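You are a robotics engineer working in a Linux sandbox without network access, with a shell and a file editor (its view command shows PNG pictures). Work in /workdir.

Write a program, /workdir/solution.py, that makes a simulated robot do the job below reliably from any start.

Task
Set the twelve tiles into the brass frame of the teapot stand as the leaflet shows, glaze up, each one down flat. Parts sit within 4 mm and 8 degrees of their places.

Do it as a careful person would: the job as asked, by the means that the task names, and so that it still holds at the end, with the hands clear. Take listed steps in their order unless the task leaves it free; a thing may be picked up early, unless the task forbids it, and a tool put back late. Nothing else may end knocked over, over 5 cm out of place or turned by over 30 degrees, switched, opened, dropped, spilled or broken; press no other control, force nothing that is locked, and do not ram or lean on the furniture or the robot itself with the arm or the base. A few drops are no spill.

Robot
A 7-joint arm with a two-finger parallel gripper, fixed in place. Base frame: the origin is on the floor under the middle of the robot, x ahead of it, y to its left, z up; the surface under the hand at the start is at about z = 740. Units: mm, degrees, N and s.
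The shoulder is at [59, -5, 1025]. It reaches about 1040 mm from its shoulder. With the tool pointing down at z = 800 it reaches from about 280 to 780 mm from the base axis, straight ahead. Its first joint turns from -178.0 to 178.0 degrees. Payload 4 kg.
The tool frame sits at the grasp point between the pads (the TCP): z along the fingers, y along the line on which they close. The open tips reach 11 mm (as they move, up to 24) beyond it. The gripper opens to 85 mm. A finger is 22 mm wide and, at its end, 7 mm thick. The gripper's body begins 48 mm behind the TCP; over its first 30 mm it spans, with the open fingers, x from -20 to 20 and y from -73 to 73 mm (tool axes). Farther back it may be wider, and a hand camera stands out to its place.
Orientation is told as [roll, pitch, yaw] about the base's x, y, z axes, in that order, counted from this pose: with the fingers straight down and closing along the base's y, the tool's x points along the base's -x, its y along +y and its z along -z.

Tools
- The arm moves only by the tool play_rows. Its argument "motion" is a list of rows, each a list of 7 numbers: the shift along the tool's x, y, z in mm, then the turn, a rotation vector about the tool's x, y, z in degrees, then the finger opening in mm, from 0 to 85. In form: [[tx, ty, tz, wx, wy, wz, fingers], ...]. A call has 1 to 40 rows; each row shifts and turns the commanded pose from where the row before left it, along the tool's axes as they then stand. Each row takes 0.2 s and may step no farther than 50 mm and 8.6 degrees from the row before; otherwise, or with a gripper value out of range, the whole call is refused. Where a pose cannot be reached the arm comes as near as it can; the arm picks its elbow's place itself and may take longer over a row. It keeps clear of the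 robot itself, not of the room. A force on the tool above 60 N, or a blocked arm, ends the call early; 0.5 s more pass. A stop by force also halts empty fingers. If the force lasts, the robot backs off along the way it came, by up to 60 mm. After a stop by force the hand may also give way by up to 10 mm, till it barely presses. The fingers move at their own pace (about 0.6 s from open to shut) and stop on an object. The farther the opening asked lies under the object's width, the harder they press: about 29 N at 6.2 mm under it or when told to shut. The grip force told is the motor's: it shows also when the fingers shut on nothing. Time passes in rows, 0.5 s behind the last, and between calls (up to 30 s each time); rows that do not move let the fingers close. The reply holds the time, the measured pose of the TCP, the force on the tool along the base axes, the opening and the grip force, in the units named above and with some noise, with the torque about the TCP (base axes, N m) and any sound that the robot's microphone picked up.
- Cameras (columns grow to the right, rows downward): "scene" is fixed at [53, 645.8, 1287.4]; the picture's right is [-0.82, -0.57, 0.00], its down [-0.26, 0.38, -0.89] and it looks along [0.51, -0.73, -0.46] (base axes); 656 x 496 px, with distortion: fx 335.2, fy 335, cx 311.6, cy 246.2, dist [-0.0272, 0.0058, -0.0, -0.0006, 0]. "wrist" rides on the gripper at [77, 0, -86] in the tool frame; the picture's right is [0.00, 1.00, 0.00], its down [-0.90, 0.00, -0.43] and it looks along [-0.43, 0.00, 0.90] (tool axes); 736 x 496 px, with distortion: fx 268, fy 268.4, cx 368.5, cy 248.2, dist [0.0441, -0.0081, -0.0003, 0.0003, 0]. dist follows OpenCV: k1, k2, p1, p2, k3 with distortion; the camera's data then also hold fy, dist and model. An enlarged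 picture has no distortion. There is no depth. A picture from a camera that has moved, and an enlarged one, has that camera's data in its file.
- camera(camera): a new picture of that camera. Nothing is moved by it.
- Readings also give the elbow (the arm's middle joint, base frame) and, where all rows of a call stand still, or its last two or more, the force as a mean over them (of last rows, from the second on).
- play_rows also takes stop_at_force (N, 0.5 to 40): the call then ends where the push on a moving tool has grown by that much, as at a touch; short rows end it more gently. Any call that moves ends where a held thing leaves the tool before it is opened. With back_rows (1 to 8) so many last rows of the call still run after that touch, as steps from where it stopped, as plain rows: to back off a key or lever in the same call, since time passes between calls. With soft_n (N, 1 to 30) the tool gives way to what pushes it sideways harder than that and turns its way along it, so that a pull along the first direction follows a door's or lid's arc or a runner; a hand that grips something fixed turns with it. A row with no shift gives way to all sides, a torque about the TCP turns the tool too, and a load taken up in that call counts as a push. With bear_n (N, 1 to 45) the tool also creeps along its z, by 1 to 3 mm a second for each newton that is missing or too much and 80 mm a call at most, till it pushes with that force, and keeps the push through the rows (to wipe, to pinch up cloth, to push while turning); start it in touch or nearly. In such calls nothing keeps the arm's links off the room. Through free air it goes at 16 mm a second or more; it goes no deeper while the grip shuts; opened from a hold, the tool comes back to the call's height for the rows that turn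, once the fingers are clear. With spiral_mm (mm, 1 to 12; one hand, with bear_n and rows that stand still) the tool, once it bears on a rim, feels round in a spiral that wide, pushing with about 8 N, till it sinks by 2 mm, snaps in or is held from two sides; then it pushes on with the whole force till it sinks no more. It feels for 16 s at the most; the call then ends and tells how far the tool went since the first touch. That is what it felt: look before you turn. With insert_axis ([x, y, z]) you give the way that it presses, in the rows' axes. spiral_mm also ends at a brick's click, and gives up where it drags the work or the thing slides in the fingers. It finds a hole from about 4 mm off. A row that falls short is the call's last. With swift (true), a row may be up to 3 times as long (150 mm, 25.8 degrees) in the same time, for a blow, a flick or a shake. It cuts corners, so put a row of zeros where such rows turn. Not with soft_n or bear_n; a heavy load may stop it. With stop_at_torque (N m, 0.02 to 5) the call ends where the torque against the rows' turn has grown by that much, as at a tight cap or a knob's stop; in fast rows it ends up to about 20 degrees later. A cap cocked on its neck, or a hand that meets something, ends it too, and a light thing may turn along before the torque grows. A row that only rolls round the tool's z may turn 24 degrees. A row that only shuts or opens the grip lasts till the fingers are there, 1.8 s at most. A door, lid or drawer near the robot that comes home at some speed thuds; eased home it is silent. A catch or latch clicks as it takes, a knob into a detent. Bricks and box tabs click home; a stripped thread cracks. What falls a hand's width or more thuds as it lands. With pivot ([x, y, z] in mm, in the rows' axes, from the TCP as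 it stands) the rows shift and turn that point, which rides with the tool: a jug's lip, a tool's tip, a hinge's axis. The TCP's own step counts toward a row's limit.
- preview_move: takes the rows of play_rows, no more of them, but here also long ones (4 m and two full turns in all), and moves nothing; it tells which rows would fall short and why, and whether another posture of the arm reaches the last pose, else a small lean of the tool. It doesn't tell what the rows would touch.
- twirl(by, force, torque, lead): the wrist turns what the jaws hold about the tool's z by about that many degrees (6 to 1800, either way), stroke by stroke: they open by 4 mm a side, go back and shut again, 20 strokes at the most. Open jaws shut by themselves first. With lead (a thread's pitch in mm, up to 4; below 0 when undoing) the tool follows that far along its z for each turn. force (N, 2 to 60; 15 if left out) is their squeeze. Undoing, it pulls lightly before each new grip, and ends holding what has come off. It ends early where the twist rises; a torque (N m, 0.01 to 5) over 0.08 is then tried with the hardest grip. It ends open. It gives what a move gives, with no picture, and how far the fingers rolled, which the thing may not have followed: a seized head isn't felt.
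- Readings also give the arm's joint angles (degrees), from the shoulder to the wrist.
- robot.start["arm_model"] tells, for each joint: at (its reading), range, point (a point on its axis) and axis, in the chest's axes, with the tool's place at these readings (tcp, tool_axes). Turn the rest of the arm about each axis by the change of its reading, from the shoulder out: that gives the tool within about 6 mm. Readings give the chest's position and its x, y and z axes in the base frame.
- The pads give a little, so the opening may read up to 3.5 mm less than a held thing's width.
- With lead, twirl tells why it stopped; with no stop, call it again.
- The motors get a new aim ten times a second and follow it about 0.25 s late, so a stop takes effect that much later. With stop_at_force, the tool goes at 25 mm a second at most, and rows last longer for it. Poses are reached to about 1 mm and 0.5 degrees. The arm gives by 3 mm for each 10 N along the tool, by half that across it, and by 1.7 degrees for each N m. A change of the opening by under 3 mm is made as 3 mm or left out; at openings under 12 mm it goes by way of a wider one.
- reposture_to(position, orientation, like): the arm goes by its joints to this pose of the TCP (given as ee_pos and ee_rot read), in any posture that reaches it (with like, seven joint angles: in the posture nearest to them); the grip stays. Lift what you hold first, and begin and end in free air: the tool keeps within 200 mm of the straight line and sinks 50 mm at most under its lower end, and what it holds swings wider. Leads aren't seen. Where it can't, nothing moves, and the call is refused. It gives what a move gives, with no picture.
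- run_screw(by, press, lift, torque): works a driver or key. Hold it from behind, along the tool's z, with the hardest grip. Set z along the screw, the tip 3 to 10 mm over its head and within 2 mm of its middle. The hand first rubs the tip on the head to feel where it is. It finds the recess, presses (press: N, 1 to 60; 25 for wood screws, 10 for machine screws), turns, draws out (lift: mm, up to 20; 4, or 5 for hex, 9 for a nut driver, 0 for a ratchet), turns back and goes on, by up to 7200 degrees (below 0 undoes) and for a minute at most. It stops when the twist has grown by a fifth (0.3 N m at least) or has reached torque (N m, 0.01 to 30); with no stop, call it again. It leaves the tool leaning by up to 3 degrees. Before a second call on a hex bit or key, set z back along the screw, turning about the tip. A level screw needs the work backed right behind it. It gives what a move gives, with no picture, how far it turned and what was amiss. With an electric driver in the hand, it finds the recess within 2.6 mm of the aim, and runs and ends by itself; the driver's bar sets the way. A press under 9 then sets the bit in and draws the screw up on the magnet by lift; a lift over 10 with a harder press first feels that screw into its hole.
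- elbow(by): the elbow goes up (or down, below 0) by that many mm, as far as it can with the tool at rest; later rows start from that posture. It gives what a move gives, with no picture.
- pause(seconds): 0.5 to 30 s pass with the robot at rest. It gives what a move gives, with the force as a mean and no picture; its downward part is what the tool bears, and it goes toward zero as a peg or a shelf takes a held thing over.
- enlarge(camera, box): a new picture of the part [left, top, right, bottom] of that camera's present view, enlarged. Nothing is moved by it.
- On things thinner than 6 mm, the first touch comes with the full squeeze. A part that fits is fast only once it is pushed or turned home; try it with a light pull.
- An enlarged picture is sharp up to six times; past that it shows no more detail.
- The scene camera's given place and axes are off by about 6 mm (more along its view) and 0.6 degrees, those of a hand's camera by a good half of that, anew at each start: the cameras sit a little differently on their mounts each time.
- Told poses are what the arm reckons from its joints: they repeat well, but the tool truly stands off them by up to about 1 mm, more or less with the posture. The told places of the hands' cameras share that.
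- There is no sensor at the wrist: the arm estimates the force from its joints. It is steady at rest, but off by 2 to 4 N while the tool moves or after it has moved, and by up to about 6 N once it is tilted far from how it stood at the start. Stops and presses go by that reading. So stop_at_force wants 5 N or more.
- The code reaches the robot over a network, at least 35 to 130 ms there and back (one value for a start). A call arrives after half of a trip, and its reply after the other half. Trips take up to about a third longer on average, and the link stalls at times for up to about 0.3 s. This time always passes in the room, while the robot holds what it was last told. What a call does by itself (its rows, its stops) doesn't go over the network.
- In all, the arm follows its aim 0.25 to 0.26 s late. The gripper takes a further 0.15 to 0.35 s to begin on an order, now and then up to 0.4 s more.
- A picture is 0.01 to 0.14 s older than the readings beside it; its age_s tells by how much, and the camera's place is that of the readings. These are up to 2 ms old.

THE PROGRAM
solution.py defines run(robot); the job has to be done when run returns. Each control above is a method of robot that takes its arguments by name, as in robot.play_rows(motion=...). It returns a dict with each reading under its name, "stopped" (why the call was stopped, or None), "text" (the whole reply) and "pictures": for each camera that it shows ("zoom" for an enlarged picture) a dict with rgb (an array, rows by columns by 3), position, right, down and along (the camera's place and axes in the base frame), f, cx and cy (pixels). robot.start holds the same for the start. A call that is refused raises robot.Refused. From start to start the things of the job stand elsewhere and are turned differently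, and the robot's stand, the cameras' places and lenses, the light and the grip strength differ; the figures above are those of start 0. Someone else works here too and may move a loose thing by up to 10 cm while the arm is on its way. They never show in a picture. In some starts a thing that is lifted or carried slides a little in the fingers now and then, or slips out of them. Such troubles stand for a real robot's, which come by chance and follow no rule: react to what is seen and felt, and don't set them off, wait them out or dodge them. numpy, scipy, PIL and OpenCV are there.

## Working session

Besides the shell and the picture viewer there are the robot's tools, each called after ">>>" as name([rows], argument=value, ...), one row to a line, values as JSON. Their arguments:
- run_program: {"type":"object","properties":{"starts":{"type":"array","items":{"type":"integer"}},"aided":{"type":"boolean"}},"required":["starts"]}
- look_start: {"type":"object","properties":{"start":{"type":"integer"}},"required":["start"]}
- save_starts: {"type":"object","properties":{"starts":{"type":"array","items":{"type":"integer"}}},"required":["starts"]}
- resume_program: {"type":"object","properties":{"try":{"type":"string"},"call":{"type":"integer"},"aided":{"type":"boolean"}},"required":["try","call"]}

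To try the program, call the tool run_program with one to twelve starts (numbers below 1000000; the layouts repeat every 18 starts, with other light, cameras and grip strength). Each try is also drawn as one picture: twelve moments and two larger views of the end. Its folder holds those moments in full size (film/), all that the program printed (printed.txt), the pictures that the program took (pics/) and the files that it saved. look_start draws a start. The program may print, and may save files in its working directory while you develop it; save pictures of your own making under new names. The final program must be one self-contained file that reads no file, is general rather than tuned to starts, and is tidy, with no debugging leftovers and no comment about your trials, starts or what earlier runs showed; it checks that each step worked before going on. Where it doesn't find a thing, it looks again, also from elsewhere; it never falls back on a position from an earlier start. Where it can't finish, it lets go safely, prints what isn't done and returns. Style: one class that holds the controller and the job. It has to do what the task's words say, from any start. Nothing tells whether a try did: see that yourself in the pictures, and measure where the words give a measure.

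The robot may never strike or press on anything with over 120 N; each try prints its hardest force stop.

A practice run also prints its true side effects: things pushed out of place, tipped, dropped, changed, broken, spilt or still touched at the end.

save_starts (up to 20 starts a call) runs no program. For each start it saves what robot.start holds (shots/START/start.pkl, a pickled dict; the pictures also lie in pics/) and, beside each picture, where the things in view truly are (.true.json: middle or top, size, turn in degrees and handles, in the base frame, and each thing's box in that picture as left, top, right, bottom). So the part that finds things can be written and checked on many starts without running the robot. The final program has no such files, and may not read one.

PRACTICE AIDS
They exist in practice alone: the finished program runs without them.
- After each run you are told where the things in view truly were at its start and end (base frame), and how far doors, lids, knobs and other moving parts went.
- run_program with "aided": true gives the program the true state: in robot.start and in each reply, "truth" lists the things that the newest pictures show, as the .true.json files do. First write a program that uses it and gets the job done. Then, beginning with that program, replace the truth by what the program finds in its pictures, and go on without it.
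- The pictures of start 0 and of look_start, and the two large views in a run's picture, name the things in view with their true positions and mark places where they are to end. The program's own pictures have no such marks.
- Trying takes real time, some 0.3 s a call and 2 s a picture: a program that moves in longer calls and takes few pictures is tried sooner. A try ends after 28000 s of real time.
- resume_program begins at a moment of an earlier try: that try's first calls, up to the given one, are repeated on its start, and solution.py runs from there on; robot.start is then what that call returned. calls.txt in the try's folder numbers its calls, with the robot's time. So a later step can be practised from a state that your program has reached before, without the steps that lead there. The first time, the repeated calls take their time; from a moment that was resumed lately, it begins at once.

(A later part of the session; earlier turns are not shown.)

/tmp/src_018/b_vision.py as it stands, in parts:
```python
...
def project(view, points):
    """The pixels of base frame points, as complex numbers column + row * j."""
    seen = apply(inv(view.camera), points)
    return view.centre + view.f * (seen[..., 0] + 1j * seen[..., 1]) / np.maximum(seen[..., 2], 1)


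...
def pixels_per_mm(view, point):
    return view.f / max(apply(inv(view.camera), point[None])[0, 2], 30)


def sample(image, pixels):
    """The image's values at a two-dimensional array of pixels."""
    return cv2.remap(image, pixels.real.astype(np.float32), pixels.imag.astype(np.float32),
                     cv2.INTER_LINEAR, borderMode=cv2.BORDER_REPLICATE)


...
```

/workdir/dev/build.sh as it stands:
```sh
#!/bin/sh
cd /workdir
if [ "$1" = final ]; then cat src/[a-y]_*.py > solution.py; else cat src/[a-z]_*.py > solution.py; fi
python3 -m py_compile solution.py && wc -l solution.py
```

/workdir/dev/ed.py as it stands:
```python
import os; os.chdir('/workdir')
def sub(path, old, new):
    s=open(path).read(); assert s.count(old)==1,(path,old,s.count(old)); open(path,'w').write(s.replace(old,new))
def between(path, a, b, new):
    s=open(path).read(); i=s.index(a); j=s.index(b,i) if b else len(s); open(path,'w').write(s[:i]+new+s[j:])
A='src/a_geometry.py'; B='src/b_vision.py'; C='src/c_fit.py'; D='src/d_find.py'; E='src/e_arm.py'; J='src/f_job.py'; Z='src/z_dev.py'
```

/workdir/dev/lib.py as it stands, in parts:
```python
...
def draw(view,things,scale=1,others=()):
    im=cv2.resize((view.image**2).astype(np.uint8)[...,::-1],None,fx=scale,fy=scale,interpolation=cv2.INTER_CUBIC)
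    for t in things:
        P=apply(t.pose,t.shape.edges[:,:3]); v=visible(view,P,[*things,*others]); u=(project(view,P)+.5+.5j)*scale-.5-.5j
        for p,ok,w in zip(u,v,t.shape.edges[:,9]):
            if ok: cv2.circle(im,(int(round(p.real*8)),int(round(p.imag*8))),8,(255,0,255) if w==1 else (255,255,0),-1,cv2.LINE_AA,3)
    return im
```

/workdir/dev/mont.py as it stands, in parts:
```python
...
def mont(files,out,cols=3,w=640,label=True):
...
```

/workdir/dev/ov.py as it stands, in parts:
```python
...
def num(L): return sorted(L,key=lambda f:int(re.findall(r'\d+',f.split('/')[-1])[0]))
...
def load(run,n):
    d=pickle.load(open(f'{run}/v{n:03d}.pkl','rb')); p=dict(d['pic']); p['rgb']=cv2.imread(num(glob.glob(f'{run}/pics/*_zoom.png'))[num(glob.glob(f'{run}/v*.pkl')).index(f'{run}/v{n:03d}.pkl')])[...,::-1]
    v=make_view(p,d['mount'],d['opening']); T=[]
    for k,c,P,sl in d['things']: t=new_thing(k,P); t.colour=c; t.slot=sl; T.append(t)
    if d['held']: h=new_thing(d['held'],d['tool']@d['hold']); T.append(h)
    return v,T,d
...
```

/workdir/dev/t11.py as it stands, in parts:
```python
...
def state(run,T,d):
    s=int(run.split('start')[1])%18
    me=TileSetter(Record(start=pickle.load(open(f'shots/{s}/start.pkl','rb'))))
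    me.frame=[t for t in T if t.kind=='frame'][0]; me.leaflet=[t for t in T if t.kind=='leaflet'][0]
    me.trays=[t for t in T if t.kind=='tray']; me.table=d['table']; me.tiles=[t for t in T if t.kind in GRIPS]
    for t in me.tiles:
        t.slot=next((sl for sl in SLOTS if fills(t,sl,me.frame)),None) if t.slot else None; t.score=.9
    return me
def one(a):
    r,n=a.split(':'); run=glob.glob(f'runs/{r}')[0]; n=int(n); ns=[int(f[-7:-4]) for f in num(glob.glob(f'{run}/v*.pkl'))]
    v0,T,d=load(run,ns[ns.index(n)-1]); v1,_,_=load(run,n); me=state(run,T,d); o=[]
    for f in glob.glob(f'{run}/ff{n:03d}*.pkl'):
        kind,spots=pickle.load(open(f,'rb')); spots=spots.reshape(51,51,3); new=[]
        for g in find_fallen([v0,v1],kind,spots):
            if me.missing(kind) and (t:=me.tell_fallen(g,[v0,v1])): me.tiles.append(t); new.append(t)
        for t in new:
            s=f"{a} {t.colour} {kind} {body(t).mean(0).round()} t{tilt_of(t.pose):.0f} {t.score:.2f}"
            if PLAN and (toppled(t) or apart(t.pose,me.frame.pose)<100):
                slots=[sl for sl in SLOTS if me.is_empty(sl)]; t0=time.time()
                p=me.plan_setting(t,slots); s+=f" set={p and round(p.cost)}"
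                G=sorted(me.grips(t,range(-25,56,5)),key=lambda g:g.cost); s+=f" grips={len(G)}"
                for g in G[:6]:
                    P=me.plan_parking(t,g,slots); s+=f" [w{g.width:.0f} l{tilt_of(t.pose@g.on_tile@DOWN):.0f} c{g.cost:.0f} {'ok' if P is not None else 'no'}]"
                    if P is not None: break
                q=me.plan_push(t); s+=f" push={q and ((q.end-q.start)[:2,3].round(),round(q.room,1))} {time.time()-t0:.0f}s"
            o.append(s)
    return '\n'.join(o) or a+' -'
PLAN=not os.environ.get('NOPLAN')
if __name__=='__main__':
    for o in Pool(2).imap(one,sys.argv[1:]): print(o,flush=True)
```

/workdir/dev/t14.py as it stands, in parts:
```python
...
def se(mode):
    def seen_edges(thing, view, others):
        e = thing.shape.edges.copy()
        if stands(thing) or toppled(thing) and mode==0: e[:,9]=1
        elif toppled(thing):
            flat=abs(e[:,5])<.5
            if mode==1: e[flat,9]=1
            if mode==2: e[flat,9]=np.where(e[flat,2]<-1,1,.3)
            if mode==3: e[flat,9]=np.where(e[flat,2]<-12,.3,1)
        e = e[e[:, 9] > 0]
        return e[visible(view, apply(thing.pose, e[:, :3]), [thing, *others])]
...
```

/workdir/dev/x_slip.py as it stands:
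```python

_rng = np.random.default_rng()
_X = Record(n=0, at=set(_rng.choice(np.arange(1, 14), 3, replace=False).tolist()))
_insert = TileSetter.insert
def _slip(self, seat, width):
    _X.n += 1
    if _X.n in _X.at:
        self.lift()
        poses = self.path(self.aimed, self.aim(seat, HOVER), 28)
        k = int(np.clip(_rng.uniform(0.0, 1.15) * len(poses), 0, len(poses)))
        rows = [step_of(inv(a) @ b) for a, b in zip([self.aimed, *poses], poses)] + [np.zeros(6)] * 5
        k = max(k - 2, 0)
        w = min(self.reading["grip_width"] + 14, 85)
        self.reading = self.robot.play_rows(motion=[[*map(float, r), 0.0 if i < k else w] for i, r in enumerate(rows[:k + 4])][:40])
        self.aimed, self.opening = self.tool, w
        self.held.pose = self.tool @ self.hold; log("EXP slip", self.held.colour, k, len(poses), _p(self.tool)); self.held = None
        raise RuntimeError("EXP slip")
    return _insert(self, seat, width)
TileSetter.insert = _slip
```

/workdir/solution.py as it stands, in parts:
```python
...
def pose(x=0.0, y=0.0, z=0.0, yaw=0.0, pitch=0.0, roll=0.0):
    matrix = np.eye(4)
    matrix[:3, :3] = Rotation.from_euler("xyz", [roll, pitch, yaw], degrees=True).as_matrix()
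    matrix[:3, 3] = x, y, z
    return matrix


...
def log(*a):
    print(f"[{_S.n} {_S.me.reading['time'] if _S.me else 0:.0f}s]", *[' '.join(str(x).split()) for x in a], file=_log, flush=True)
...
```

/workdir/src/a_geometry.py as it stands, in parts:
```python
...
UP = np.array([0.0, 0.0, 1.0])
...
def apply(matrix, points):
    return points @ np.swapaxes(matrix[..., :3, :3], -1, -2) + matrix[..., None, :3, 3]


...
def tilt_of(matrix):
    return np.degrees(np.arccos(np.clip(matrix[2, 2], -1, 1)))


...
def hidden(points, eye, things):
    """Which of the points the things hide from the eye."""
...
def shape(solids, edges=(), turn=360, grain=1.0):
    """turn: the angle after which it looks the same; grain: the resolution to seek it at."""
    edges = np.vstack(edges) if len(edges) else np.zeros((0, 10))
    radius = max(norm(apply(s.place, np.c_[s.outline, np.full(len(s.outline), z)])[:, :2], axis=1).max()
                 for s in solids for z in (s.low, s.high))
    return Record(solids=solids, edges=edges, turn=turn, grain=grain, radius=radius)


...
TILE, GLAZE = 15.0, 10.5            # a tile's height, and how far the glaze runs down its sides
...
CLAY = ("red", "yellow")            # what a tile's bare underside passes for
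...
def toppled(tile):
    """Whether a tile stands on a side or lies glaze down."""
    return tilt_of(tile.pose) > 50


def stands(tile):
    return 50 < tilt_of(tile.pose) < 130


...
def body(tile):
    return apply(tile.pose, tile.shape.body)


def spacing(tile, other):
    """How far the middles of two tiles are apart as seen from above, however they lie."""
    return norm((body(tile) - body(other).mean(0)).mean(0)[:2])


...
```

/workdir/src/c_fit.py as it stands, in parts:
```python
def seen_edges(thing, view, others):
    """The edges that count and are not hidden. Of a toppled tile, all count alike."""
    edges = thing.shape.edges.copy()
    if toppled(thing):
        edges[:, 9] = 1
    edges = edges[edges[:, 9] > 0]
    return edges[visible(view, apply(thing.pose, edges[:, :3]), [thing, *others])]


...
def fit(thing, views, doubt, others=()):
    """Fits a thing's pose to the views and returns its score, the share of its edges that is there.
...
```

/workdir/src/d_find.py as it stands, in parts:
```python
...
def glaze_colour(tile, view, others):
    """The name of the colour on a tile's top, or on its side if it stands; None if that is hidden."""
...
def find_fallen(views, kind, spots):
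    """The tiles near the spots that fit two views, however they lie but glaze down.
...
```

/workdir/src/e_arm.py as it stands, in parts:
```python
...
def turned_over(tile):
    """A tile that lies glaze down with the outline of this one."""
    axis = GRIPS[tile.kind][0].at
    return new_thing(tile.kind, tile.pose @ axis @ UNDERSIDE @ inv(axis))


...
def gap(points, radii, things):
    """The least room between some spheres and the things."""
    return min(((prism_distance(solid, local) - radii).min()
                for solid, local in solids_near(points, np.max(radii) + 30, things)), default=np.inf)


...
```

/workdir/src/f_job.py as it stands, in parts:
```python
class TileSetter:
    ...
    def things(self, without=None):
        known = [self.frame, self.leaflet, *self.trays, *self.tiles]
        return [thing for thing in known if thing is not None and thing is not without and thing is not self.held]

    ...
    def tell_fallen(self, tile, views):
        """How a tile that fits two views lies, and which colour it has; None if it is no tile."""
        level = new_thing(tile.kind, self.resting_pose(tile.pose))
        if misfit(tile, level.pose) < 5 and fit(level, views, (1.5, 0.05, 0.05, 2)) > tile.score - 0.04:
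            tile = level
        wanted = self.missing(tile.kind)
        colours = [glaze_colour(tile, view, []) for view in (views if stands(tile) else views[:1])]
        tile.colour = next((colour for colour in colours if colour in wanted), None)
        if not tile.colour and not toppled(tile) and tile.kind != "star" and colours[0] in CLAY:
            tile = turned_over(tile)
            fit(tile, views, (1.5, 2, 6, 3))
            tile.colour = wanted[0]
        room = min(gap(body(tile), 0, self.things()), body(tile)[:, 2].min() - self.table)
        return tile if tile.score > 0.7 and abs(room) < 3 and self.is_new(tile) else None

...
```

View /workdir/my/m1.png

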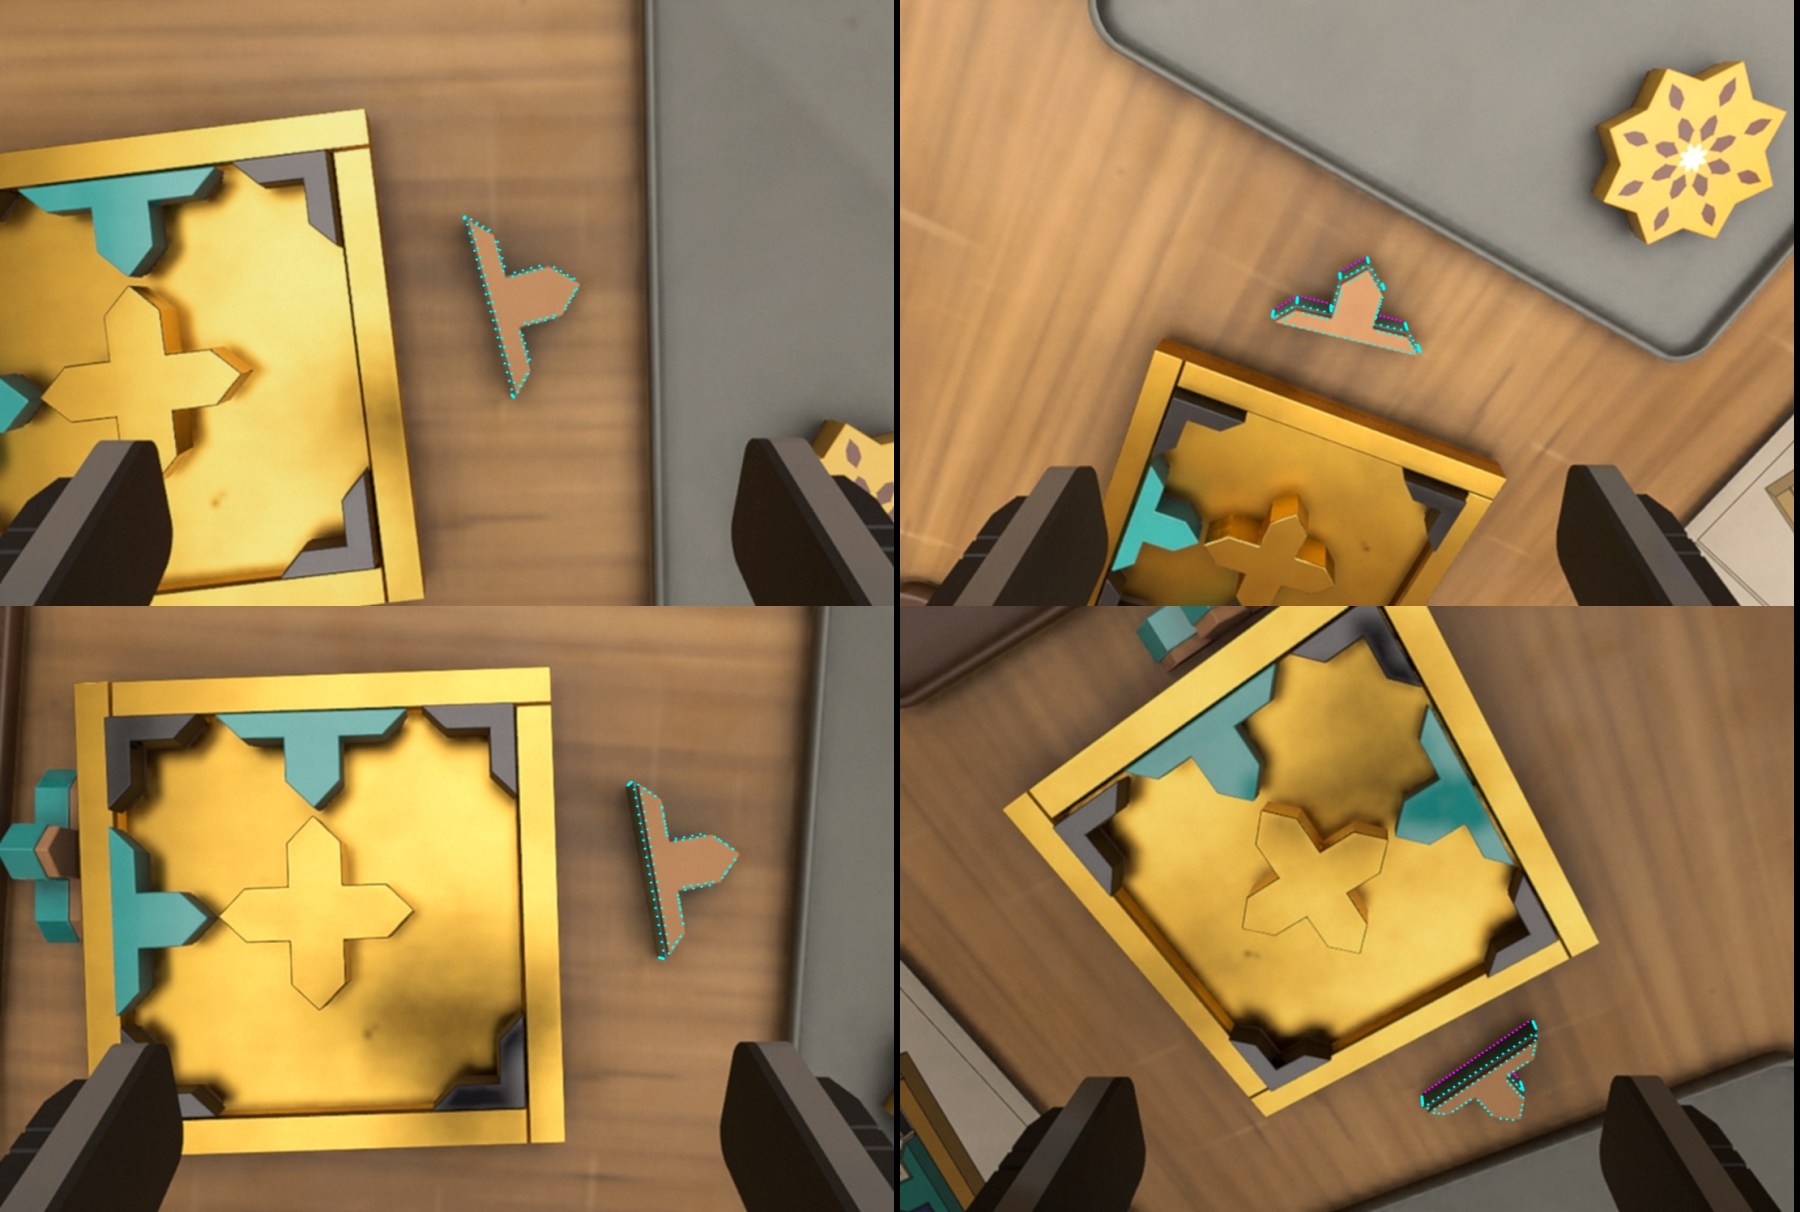

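```bash
cd /workdir; export OMP_NUM_THREADS=1 OPENBLAS_NUM_THREADS=1; python3 - <<'EOF'
s=open('dev/t14.py').read()
s=s.replace("            if mode==1: e[flat,9]=1\n","            if mode==1: e[flat,9]=np.where(e[flat,2]<-12,1,.3)\n")
s=s.replace("            if mode==2: e[flat,9]=np.where(e[flat,2]<-1,1,.3)\n","            if mode==2: e[:,9]=e[:,2]==-TILE\n")
s=s.replace("            if mode==3: e[flat,9]=np.where(e[flat,2]<-12,.3,1)\n","            if mode==3: e[:,9]=np.where(e[:,2]==-TILE,1,.3)\n")
open('dev/t14.py','w').write(s)
EOF
python3 dev/t14.py
```

```text
021_start9:70 0.65 t179 z739.9 | 0.62 t177 z739.6 | 0.64 t175 z738.8 | 0.62 t178 z739.7
021_start9:332 0.66 t179 z740.3 | 0.62 t177 z739.8 | 0.64 t175 z738.9 | 0.62 t178 z739.9
021_start9:410 0.66 t179 z739.7 | 0.63 t178 z739.6 | 0.65 t176 z738.9 | 0.63 t178 z739.7
021_start9:488 0.69 t179 z740.0 | 0.63 t178 z739.9 | 0.64 t176 z739.1 | 0.63 t178 z740.0
019_start9:373 0.77 t177 z738.9 | 0.69 t176 z738.7 | 0.69 t175 z738.6 | 0.69 t176 z738.7
019_start4:123 0.77 t177 z740.3 | 0.68 t177 z740.3 | 0.68 t176 z740.1 | 0.69 t178 z740.4
```

```bash
cd /workdir; export OMP_NUM_THREADS=1 OPENBLAS_NUM_THREADS=1; cat > dev/t15.py <<'EOF'
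from t11 import *
ims=[]
for r,n,P in (('021_start9',410,(652,-36,750)),('019_start9',373,(652,-36,750)),('020_start4',106,(597,359,752)),('020_start4',134,(612,319,760))):
    run=f'runs/{r}'; v,T,d=load(run,n); p=project(v,np.array([P],float))[0]; h=int(34*pixels_per_mm(v,np.array(P,float)))
    im=(v.image**2).astype(np.uint8)[...,::-1]; im=im[max(int(p.imag)-h,0):int(p.imag)+h,max(int(p.real)-h,0):int(p.real)+h]
    ims.append(cv2.resize((255*(im/255.)**.6).astype(np.uint8),(600,600),interpolation=cv2.INTER_CUBIC))
mont(ims,'my/m1.png',4,480)
EOF
python3 dev/t15.py
```

```text
(no output)
```

View /workdir/my/m1.png

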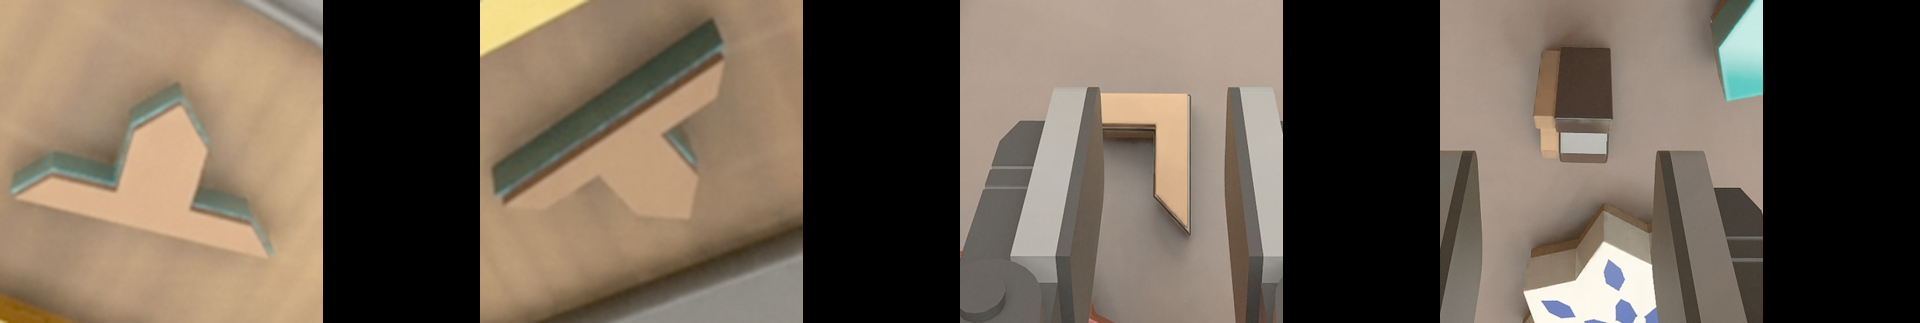

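```bash
cd /workdir; export OMP_NUM_THREADS=1 OPENBLAS_NUM_THREADS=1; for i in 0.6 0.4 0.2; do sed -i "s/base = shrunk(outline, [0-9.]*)/base = shrunk(outline, $i)/" src/a_geometry.py; echo inset $i; python3 dev/t14.py; done
```

```text
inset 0.6
021_start9:70 0.75 t179 z739.5 | 0.86 t179 z739.3 | 0.89 t178 z739.0 | 0.85 t179 z739.4
021_start9:332 0.74 t179 z739.7 | 0.87 t179 z739.4 | 0.90 t178 z739.1 | 0.85 t179 z739.5
021_start9:410 0.78 t180 z739.4 | 0.91 t179 z739.3 | 0.94 t179 z739.2 | 0.90 t179 z739.3
021_start9:488 0.80 t180 z739.7 | 0.92 t179 z739.7 | 0.95 t179 z739.6 | 0.91 t180 z739.7
019_start9:373 0.86 t178 z739.4 | 0.89 t180 z739.4 | 0.91 t179 z739.3 | 0.88 t180 z739.4
019_start4:123 0.86 t177 z738.6 | 0.90 t175 z737.7 | 0.91 t175 z737.8 | 0.89 t175 z737.8
inset 0.4
021_start9:70 0.72 t179 z739.4 | 0.77 t179 z739.2 | 0.78 t180 z739.3 | 0.76 t179 z739.2
021_start9:332 0.72 t179 z739.6 | 0.77 t180 z739.4 | 0.79 t180 z739.5 | 0.76 t179 z739.4
021_start9:410 0.74 t179 z739.1 | 0.80 t180 z739.0 | 0.81 t179 z739.1 | 0.79 t179 z738.9
021_start9:488 0.75 t179 z739.3 | 0.80 t180 z739.3 | 0.82 t179 z739.4 | 0.80 t179 z739.2
019_start9:373 0.83 t180 z739.3 | 0.84 t178 z738.7 | 0.87 t178 z738.5 | 0.84 t178 z738.7
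019_start4:123 0.84 t176 z738.3 | 0.89 t174 z736.9 | 0.90 t174 z736.9 | 0.88 t175 z737.3
inset 0.2
021_start9:70 0.65 t178 z738.9 | 0.65 t179 z738.0 | 0.64 t178 z738.3 | 0.65 t179 z737.8
021_start9:332 0.68 t178 z739.1 | 0.72 t176 z737.3 | 0.81 t172 z735.7 | 0.68 t177 z738.0
021_start9:410 0.66 t178 z739.0 | 0.68 t178 z737.5 | 0.69 t176 z737.9 | 0.69 t177 z737.3
021_start9:488 0.71 t178 z737.9 | 0.68 t177 z737.9 | 0.69 t175 z738.2 | 0.68 t177 z737.8
019_start9:373 0.77 t179 z739.1 | 0.74 t176 z737.8 | 0.76 t175 z737.3 | 0.73 t177 z737.9
019_start4:123 0.76 t176 z738.6 | 0.80 t170 z735.7 | 0.83 t169 z735.8 | 0.80 t176 z737.2
```

```bash
cd /workdir; export OMP_NUM_THREADS=1 OPENBLAS_NUM_THREADS=1; sed -i "s/base = shrunk(outline, [0-9.]*)/base = shrunk(outline, 0.65)/" src/a_geometry.py; PYTHONPATH=dev python3 - <<'EOF'
from ed import *
sub(C,'''    """The edges that count and are not hidden. Of a toppled tile, all count alike."""
    edges = thing.shape.edges.copy()
    if toppled(thing):
        edges[:, 9] = 1
''','''    """The edges that count and are not hidden; those of the upper face count most."""
    edges = thing.shape.edges.copy()
    if toppled(thing):
        edges[:, 9] = np.where(stands(thing) | (edges[:, 2] == -TILE), 1, 0.3)
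''')
EOF
dev/build.sh; L=$(ls runs/016*/ff*.pkl | sed 's/runs.\(.*\).ff\([0-9]*\).*/\1:\2/' | sed 's/:0*/:/' | sort -u); echo $L | wc -w; grep -h "EXP" runs/016*/log.txt | cut -c1-110 | head -70
```

```text
1592 solution.py
33
[53 107s] EXP drop corner (723.31 -84.25 791.18 y119.7 t60.6)
[57 112s] EXP found (744.69 -73.28 759.02 y-113.4 t89.5) low 744.2 score 0.82
[61 135s] EXP FAIL the black corner is not where it was
[77 174s] EXP drop edge (732.74 242.83 791.70 y-15.5 t11.1)
[81 179s] EXP found (732.04 199.84 755.06 y5.3 t89.3) low 739.8 score 0.79
[99 229s] EXP after tipping (695.39 -138.26 760.08 y89.5 t0.7) 0.9598796204340458
[99 229s] EXP shifted True
[110 271s] EXP drop corner (691.50 -235.11 783.69 y58.7 t45.2)
[114 276s] EXP found (704.74 -226.35 759.93 y64.4 t1.0) low 744.7 score 0.96
[123 305s] EXP drop star (564.37 -110.23 788.02 y60.7 t0.3)
[127 310s] EXP found (564.59 -112.53 758.89 y37.3 t0.2) low 743.8 score 0.97
[136 336s] EXP drop corner (720.37 -104.02 787.78 y135.6 t5.8)
[140 341s] EXP not found
[151 379s] EXP drop edge (579.27 245.69 790.87 y-78.2 t4.8)
[155 383s] EXP found (597.61 257.12 762.32 y-49.8 t20.6) low 744.6 score 0.91
[170 430s] EXP shifted True
[179 447s] EXP drop edge (641.13 317.40 791.05 y-161.8 t7.7)
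[183 453s] EXP not found
[51 105s] EXP drop corner (658.46 87.30 790.39 y-52.1 t11.5)
[55 109s] EXP found (646.48 114.39 763.54 y13.6 t88.8) low 748.7 score 0.87
[71 154s] EXP after tipping (624.03 338.63 757.50 y-136.0 t0.9) 0.9360941503647784
[71 154s] EXP shifted True
[80 190s] EXP drop edge (723.00 285.06 792.62 y95.0 t45.1)
[84 194s] EXP found (726.07 291.97 757.95 y101.4 t1.8) low 742.2 score 0.86
[86 217s] EXP FAIL the black corner is not where it was
[100 242s] EXP drop star (691.82 -11.45 788.45 y65.1 t3.4)
[104 247s] EXP found (693.47 -13.90 761.45 y-68.6 t14.5) low 739.8 score 0.87
[119 286s] EXP shifted True
[132 316s] EXP drop corner (650.10 -64.48 790.11 y-10.4 t50.6)
[136 322s] EXP found (641.26 -67.23 758.99 y120.3 t91.2) low 744.6 score 0.80
[152 372s] EXP after tipping (629.52 -154.97 759.85 y179.8 t6.3) 0.8399996078208163
[152 372s] EXP shifted True
[161 408s] EXP drop edge (651.48 369.26 793.45 y72.2 t45.1)
[165 413s] EXP found (664.54 339.09 759.00 y46.6 t1.5) low 743.7 score 0.94
[167 436s] EXP FAIL the black corner is not where it was
[181 462s] EXP drop edge (604.65 184.06 792.87 y149.3 t35.2)
[185 467s] EXP not found
[198 517s] EXP drop corner (636.75 -159.48 797.04 y-168.2 t45.0)
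[202 524s] EXP found (667.08 -158.11 758.27 y109.3 t1.9) low 743.1 score 0.83
[48 95s] EXP drop corner (664.50 96.76 788.86 y83.7 t5.9)
[52 99s] EXP found (644.63 97.99 764.34 y118.0 t1.6) low 748.8 score 0.94
[63 141s] EXP drop edge (711.80 284.04 796.49 y-84.5 t35.6)
[67 145s] EXP not found
[80 184s] EXP drop corner (690.66 -2.97 795.52 y35.9 t35.0)
[84 190s] EXP found (707.40 23.47 755.85 y15.5 t7.5) low 738.4 score 0.79
[97 237s] EXP drop star (640.28 -49.24 790.04 y107.6 t8.2)
[101 243s] EXP found (638.60 -52.40 763.14 y-71.9 t12.4) low 742.4 score 0.83
[114 279s] EXP shifted True
[125 299s] EXP drop edge (698.42 -197.22 788.21 y169.6 t7.3)
[129 304s] EXP found (696.16 -197.88 757.85 y168.9 t1.8) low 742.4 score 0.89
[140 337s] EXP drop edge (638.76 373.99 794.54 y-108.1 t34.6)
[144 342s] EXP found (654.52 364.39 759.01 y-110.8 t1.4) low 743.7 score 0.91
[71 138s] EXP drop corner (685.51 38.67 790.09 y108.3 t10.9)
[75 144s] EXP found (674.39 55.49 764.46 y110.8 t1.3) low 749.1 score 0.96
[84 172s] EXP drop edge (565.97 306.75 795.86 y-44.7 t35.7)
[88 176s] EXP found (543.89 294.08 758.53 y-75.6 t89.6) low 743.7 score 0.81
[104 224s] EXP after tipping (544.50 255.83 758.41 y108.2 t1.5) 0.9268949628490751
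[104 224s] EXP shifted True
[113 257s] EXP drop corner (740.28 262.33 789.67 y-110.0 t10.4)
[117 262s] EXP found (751.87 222.07 754.46 y-170.9 t90.1) low 739.9 score 0.78
[117 262s] EXP shifted False
[126 300s] EXP drop star (674.08 246.25 787.82 y-32.7 t1.0)
[130 304s] EXP found (660.10 255.84 766.70 y-124.6 t17.9) low 743.7 score 0.89
[143 340s] EXP shifted True
[152 356s] EXP drop corner (708.56 40.01 790.62 y-66.9 t10.7)
[156 361s] EXP not found
[165 396s] EXP drop edge (665.49 -142.21 792.48 y-62.4 t9.4)
[169 401s] EXP found (669.19 -108.17 757.70 y-71.8 t23.4) low 739.6 score 0.88
[182 445s] EXP shifted True
[191 463s] EXP drop corner (667.00 165.40 792.89 y127.4 t35.6)
```

```bash
cd /workdir; export OMP_NUM_THREADS=1 OPENBLAS_NUM_THREADS=1; L=$(ls runs/016*/ff*.pkl | sed 's/runs.\(.*\).ff\([0-9]*\).*/\1:\2/' | sed 's/:0*/:/' | sort -u); time timeout 570 python3 dev/t11.py $L 2>&1 | cut -c1-170
```

```text
016_start12:104 white star [694. -16. 754.] t15 0.87
016_start12:136 black corner [645. -75. 756.] t91 0.80 set=None grips=84 [w15 l1 c-29 ok] push=(array([-12.,  12.]), np.float64(19.0)) 1s
016_start12:152 black corner [ 671. -160.  752.] t0 0.89
016_start12:152 black corner [ 633. -152.  752.] t0 0.83
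016_start12:165 teal edge [667. 337. 752.] t0 0.94
016_start12:185 -
016_start12:202 black corner [ 614. -175.  752.] t0 0.85
016_start12:202 black corner [ 671. -160.  752.] t0 0.80
016_start12:55 -
016_start12:71 black corner [624. 344. 750.] t1 0.93
016_start12:84 teal edge [729. 293. 752.] t0 0.83
016_start14:101 red star [639. -51. 756.] t12 0.83
016_start14:129 teal edge [ 697. -194.  750.] t2 0.89
016_start14:144 teal edge [651. 366. 752.] t0 0.90
016_start14:52 black corner [649.  97. 757.] t0 0.93 set=-19 grips=66 [w40 l0 c-31 ok] push=None 1s
016_start14:67 teal edge [691. 288. 755.] t90 0.82 set=None grips=58 [w15 l1 c-27 ok] push=(array([17.,  0.]), np.float64(10.6)) 1s
016_start14:84 black corner [705.  20. 748.] t8 0.79
016_start17:104 teal edge [548. 257. 751.] t0 0.91
016_start17:117 black corner [757. 215. 751.] t90 0.77 set=None grips=0 push=None 0s
016_start17:130 red star [661. 254. 760.] t18 0.89
016_start17:156 black corner [696.  36. 756.] t0 0.84 set=-18 grips=26 [w40 l0 c-22 ok] push=None 1s
016_start17:169 teal edge [ 665. -111.  752.] t23 0.88
016_start17:195 black corner [682. 160. 755.] t90 0.80 set=None grips=72 [w15 l1 c-30 ok] push=(array([-17.,   0.]), np.float64(9.8)) 1s
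016_start17:211 black corner [610. 197. 751.] t0 0.82
016_start17:224 -
016_start17:75 black corner [679.  53. 756.] t0 0.94 set=-12 grips=108 [w40 l5 c-16 ok] push=(array([  4., -16.]), np.float64(5.8)) 2s
016_start17:88 teal edge [551. 296. 755.] t90 0.82 set=None grips=93 [w15 l0 c-28 ok] push=(array([-15.,  -8.]), 20) 1s
016_start1:114 black corner [ 706. -231.  752.] t0 0.92
016_start1:127 yellow star [ 565. -113.  752.] t0 0.96
016_start1:140 black corner [713. -98. 752.] t0 0.84
016_start1:140 black corner [ 690. -109.  755.] t90 0.74 set=None grips=84 [w15 l2 c-24 ok] push=(array([-17.,   0.]), np.float64(9.9)) 1s
016_start1:155 teal edge [595. 253. 756.] t21 0.91
016_start1:183 teal edge [634. 354. 753.] t180 0.88 set=None grips=20 [w17 l0 c125 ok] push=(array([15.,  8.]), np.float64(12.3)) 1s
016_start1:57 black corner [738. -69. 756.] t89 0.81 set=None grips=84 [w15 l2 c-27 ok] push=(array([-17.,   0.]), 20) 1s
016_start1:81 teal edge [731. 207. 752.] t90 0.81 set=None grips=36 [w15 l1 c-32 ok] push=(array([-8., 15.]), np.float64(15.3)) 1s
016_start1:99 teal edge [ 699. -138.  753.] t1 0.96
real	7m38.268s
user	14m19.070s
sys	0m31.321s
```

```bash
cd /workdir; export OMP_NUM_THREADS=1 OPENBLAS_NUM_THREADS=1; grep -h "EXP" runs/016_start17/log.txt | tail -5 | cut -c1-110; cat > dev/t16.py <<'EOF'
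from t11 import *
def two(a):
    r,n=a.split(':'); run=glob.glob(f'runs/{r}')[0]; n=int(n)
    ns=[int(f[-7:-4]) for f in num(glob.glob(f'{run}/v*.pkl'))]
    v0,T,d=load(run,ns[ns.index(n)-1]); v1,_,_=load(run,n); me=state(run,T,d); views=[v0,v1]; o=[]; th=[]
    kind,spots=pickle.load(open(glob.glob(f'{run}/ff{n:03d}*.pkl')[0],'rb'))
    for g in find_fallen(views,kind,spots.reshape(51,51,3)):
        if g.score>.68 and all(spacing(g,t)>14 for t in me.tiles):
            pts=apply(g.pose,g.shape.plain-4*stands(g)*UP)
            o.append(f"{a} {kind} {body(g).mean(0)} t{tilt_of(g.pose):.0f} {g.score:.2f} col {[glaze_colour(g,v,[]) for v in views]} {[np.median(sample(v.image,project(v,pts)[None])[0],0).round(1).tolist() for v in views]} gap {min(body(g)[:,2].min()-me.table,gap(body(g),0,me.things())):.1f}"); th.append(g)
    return o,[draw(v,th,1.2) for v in views]
if __name__=='__main__':
    R=Pool(2).map(two,sys.argv[1:])
    for o,_ in R: print('\n'.join(o))
    mont(sum((i for _,i in R),[]),'my/m1.png',4,490)
EOF
python3 dev/t16.py 016_start12:55 016_start12:185 016_start17:224 019_start4:171
```

```text
[211 515s] EXP after tipping (606.53 199.77 759.08 y96.3 t4.2) 0.841686269375269
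[211 515s] EXP shifted True
[220 549s] EXP drop edge (630.94 194.43 798.09 y-96.4 t35.8)
[224 554s] EXP not found
[228 581s] EXP FAIL the fingers touched something at the black corner
016_start12:55 corner [651.88 108.19 759.96] t89 0.87 col ['red', 'red'] [[7.199999809265137, 6.199999809265137, 5.599999904632568], [8.0, 6.699999809265137, 6.199999809265137]] gap -0.5
016_start12:185 edge [529.84  94.26 748.28] t80 0.69 col ['yellow', 'yellow'] [[16.0, 15.300000190734863, 10.800000190734863], [15.899999618530273, 14.199999809265137, 9.100000381469727]] gap -10.0

019_start4:171 corner [607.14 193.42 757.03] t51 0.73 col ['yellow', 'yellow'] [[9.899999618530273, 8.5, 6.900000095367432], [10.699999809265137, 7.900000095367432, 2.5999999046325684]] gap -1.7
```

View /workdir/my/m1.png

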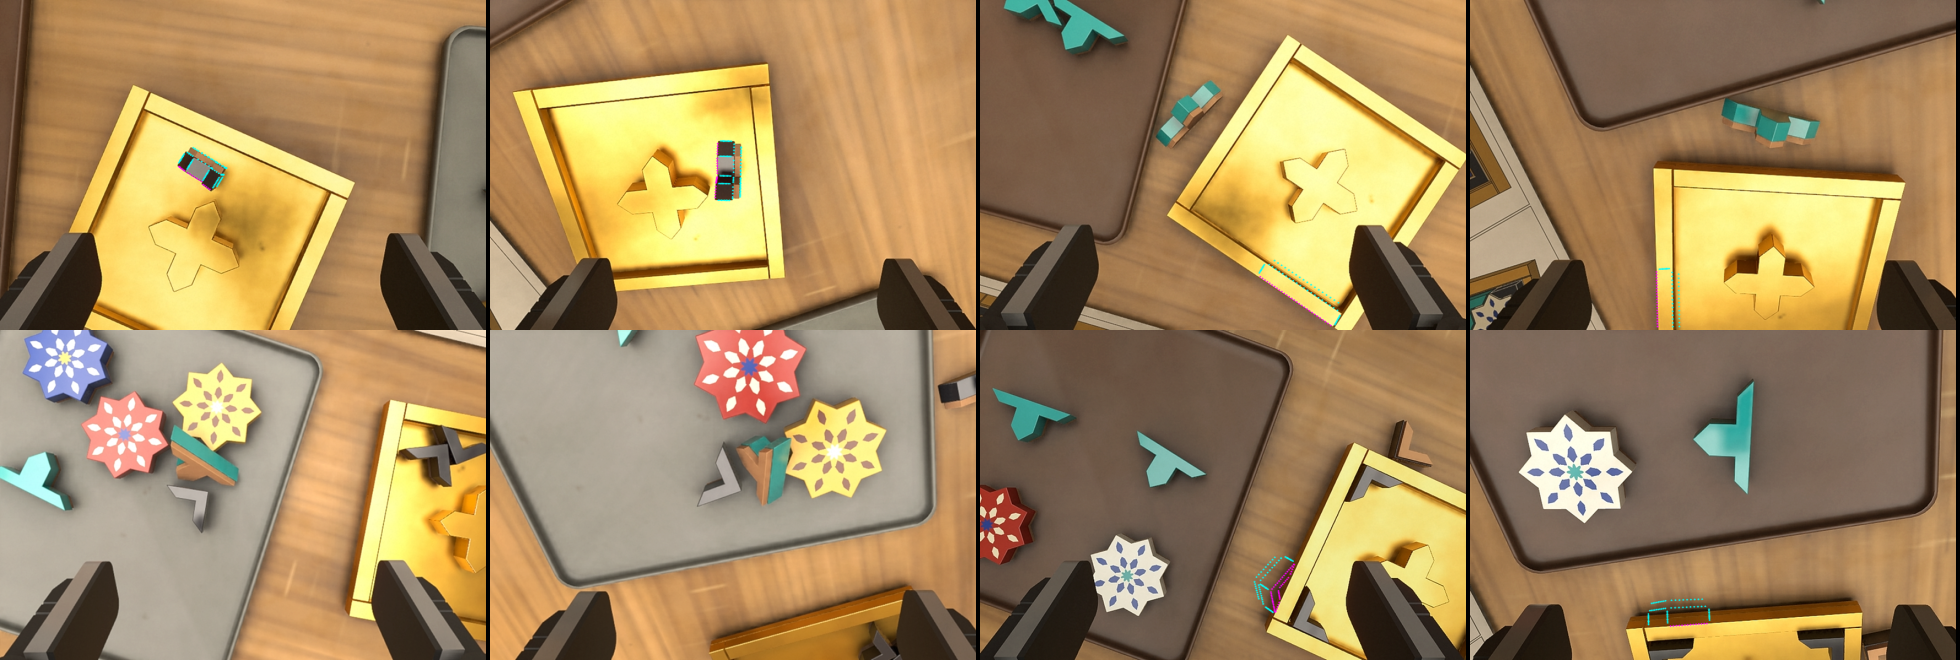

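```bash
cd /workdir; export OMP_NUM_THREADS=1 OPENBLAS_NUM_THREADS=1; PYTHONPATH=dev python3 - <<'EOF'
from ed import *
sub(J,'''        if not tile.colour and not toppled(tile) and tile.kind != "star" and colours[0] in CLAY:
            tile = turned_over(tile)
            fit(tile, views, (1.5, 2, 6, 3))
            tile.colour = wanted[0]
''','''        if not tile.colour and tile.kind != "star":
            if not toppled(tile) and colours[0] in CLAY:
                tile = turned_over(tile)
                fit(tile, views, (1.5, 2, 6, 3))
            if toppled(tile) and tile.score > 0.8:
                tile.colour = wanted[0]
''')
EOF
dev/build.sh; python3 dev/t11.py 016_start12:55 019_start4:171 021_start9:70 019_start4:123 016_start1:183 019_start9:373| cut -c1-170
```

```text
1594 solution.py
016_start12:55 black corner [652. 108. 760.] t89 0.87 set=None grips=77 [w15 l2 c-29 ok] push=(array([ 4., 16.]), np.float64(18.1)) 1s
019_start4:171 -
021_start9:70 teal edge [652. -33. 747.] t179 0.85 set=None grips=32 [w17 l21 c31 ok] push=(array([17.,  0.]), 20) 1s
019_start4:123 black corner [738. 139. 747.] t175 0.90 set=None grips=8 [w8 l5 c135 ok] push=None 0s
016_start1:183 teal edge [634. 354. 753.] t180 0.88 set=None grips=20 [w17 l0 c125 ok] push=(array([15.,  8.]), np.float64(12.3)) 1s
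019_start9:373 teal edge [651. -33. 747.] t179 0.88 set=None grips=32 [w17 l19 c31 ok] push=(array([16.,  4.]), 20) 1s
```

```bash
cd /workdir; dev/build.sh; echo "STOP_AFTER = 8" >> solution.py; rm -rf /tmp/src_020; cp -r src /tmp/src_020
```

```text
1594 solution.py
```

>>> resume_program(try="019_start9", call=357, aided=true)

```text
start 9: the program ran to its end; ended at 1459 s after 204 calls; force stops 0; side effects: none; picture: runs/022_start9/film.png
truly, at the start (base frame, mm): brass tile frame middle [629.0, 83.0, 752.0], turned 96.0 degrees; black corner tile middle [797.0, -210.0, 747.0], turned -94.0 degrees; teal edge tile middle [663.0, -235.0, 751.0], turned 79.0 degrees; blue star tile middle [584.0, -238.0, 751.0], turned 83.0 degrees; black corner tile middle [730.0, 255.0, 751.0], turned 87.0 degrees; teal edge tile middle [663.0, 255.0, 751.0], turned 78.0 degrees; white star tile middle [584.0, 252.0, 751.0], turned 80.0 degrees; black corner tile middle [727.0, -131.0, 751.0], turned 97.0 degrees; teal edge tile middle [663.0, -135.0, 751.0], turned 98.0 degrees; yellow star tile middle [584.0, -132.0, 751.0], turned 102.0 degrees; black corner tile middle [779.0, 451.0, 747.0], turned 8.0 degrees; teal edge tile middle [663.0, 357.0, 751.0], turned 91.0 degrees; red star tile middle [584.0, 358.0, 751.0], turned 82.0 degrees; tile leaflet middle [372.0, 57.0, 873.0], turned 91.0 degrees; brown tile tray middle [650.0, 305.0, 745.0], turned 90.0 degrees
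truly, at the end (base frame, mm): brass tile frame middle [629.0, 83.0, 752.0], turned 96.0 degrees; black corner tile middle [587.0, 31.0, 756.0], turned 5.0 degrees; teal edge tile middle [582.0, 78.0, 756.0], turned -84.0 degrees; blue star tile middle [584.0, -238.0, 751.0], turned 83.0 degrees; black corner tile middle [682.0, 40.0, 756.0], turned 96.0 degrees; teal edge tile middle [634.0, 36.0, 756.0], turned 5.0 degrees; white star tile middle [584.0, 252.0, 751.0], turned 80.0 degrees; black corner tile middle [672.0, 136.0, 756.0], turned -174.0 degrees; teal edge tile middle [676.0, 88.0, 756.0], turned 95.0 degrees; yellow star tile middle [584.0, -132.0, 751.0], turned 102.0 degrees; black corner tile middle [578.0, 125.0, 756.0], turned -84.0 degrees; teal edge tile middle [624.0, 131.0, 756.0], turned -174.0 degrees; tile leaflet middle [372.0, 57.0, 873.0], turned 91.0 degrees; brown tile tray middle [650.0, 305.0, 745.0], turned 90.0 degrees; grey tile tray middle [650.0, -185.0, 745.0], turned 90.0 degrees
dev stop
calls 204 robot 1458s real 633s
```

>>> resume_program(try="019_start12", call=496, aided=true)

```text
start 12: the program ran to its end; ended at 2112 s after 184 calls; force stops 0; side effects: none; picture: runs/023_start12/film.png
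truly, at the start (base frame, mm): brass tile frame middle [606.0, 109.0, 752.0], turned 164.0 degrees; black corner tile middle [732.0, -230.0, 751.0], turned 133.0 degrees; teal edge tile middle [661.0, -199.0, 751.0], turned 82.0 degrees; blue star tile middle [582.0, -206.0, 751.0], turned 85.0 degrees; black corner tile middle [720.0, 303.0, 751.0], turned 91.0 degrees; teal edge tile middle [653.0, 299.0, 751.0], turned 81.0 degrees; white star tile middle [574.0, 291.0, 751.0], turned 84.0 degrees; black corner tile middle [720.0, -92.0, 751.0], turned 100.0 degrees; teal edge tile middle [656.0, -99.0, 751.0], turned 101.0 degrees; yellow star tile middle [577.0, -100.0, 751.0], turned 104.0 degrees; black corner tile middle [732.0, 438.0, 751.0], turned 174.0 degrees; teal edge tile middle [647.0, 401.0, 751.0], turned 94.0 degrees; red star tile middle [568.0, 397.0, 751.0], turned 85.0 degrees; tile leaflet middle [378.0, 122.0, 873.0], turned 92.0 degrees; grey tile tray middle [646.0, -150.0, 745.0], turned 93.0 degrees; brown tile tray middle [637.0, 348.0, 745.0], turned 93.0 degrees
truly, at the end (base frame, mm): brass tile frame middle [606.0, 109.0, 752.0], turned 164.0 degrees; black corner tile middle [665.0, 143.0, 756.0], turned 164.0 degrees; teal edge tile middle [619.0, 155.0, 756.0], turned 164.0 degrees; blue star tile middle [582.0, -206.0, 751.0], turned 85.0 degrees; black corner tile middle [572.0, 168.0, 756.0], turned -106.0 degrees; teal edge tile middle [593.0, 63.0, 756.0], turned -15.0 degrees; white star tile middle [574.0, 291.0, 751.0], turned 84.0 degrees; black corner tile middle [548.0, 76.0, 756.0], turned -16.0 degrees; teal edge tile middle [652.0, 97.0, 756.0], turned 75.0 degrees; yellow star tile middle [577.0, -100.0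, 751.0], turned 104.0 degrees; black corner tile middle [639.0, 50.0, 756.0], turned 74.0 degrees; teal edge tile middle [560.0, 122.0, 756.0], turned -106.0 degrees; red star tile middle [568.0, 397.0, 751.0], turned 85.0 degrees; tile leaflet middle [378.0, 122.0, 873.0], turned 92.0 degrees; brown tile tray middle [637.0, 348.0, 745.0], turned 93.0 degrees; grey tile tray middle [646.0, -150.0, 745.0], turned 93.0 degrees
Looking again: the black corner had to be pushed free.
dev stop
calls 184 robot 2112s real 1304s
```

```bash
cd /workdir; cat > dev/x_bias.py <<'EOF'

_B = Record(n=0, at=set(_rng.choice(np.arange(1, 9), 3, replace=False).tolist()))
_X.at = set(_rng.choice(np.arange(1, 14), 2, replace=False).tolist())
_ins2 = _insert
def _insert(self, seat, width):
    _B.n += 1
    if _B.n in _B.at and self.held.kind != "star":
        d = pose(0.7, 0.7) if self.held.kind == "corner" else pose(_rng.choice([-1.0, 1.0]), 0.4)
        log("EXP bias", self.held.kind, d[:2, 3]); seat = seat @ d
    return _ins2(self, seat, width)
EOF
dev/build.sh; cat dev/x_slip.py dev/x_bias.py >> solution.py; python3 -m py_compile solution.py
```

```text
1594 solution.py
```

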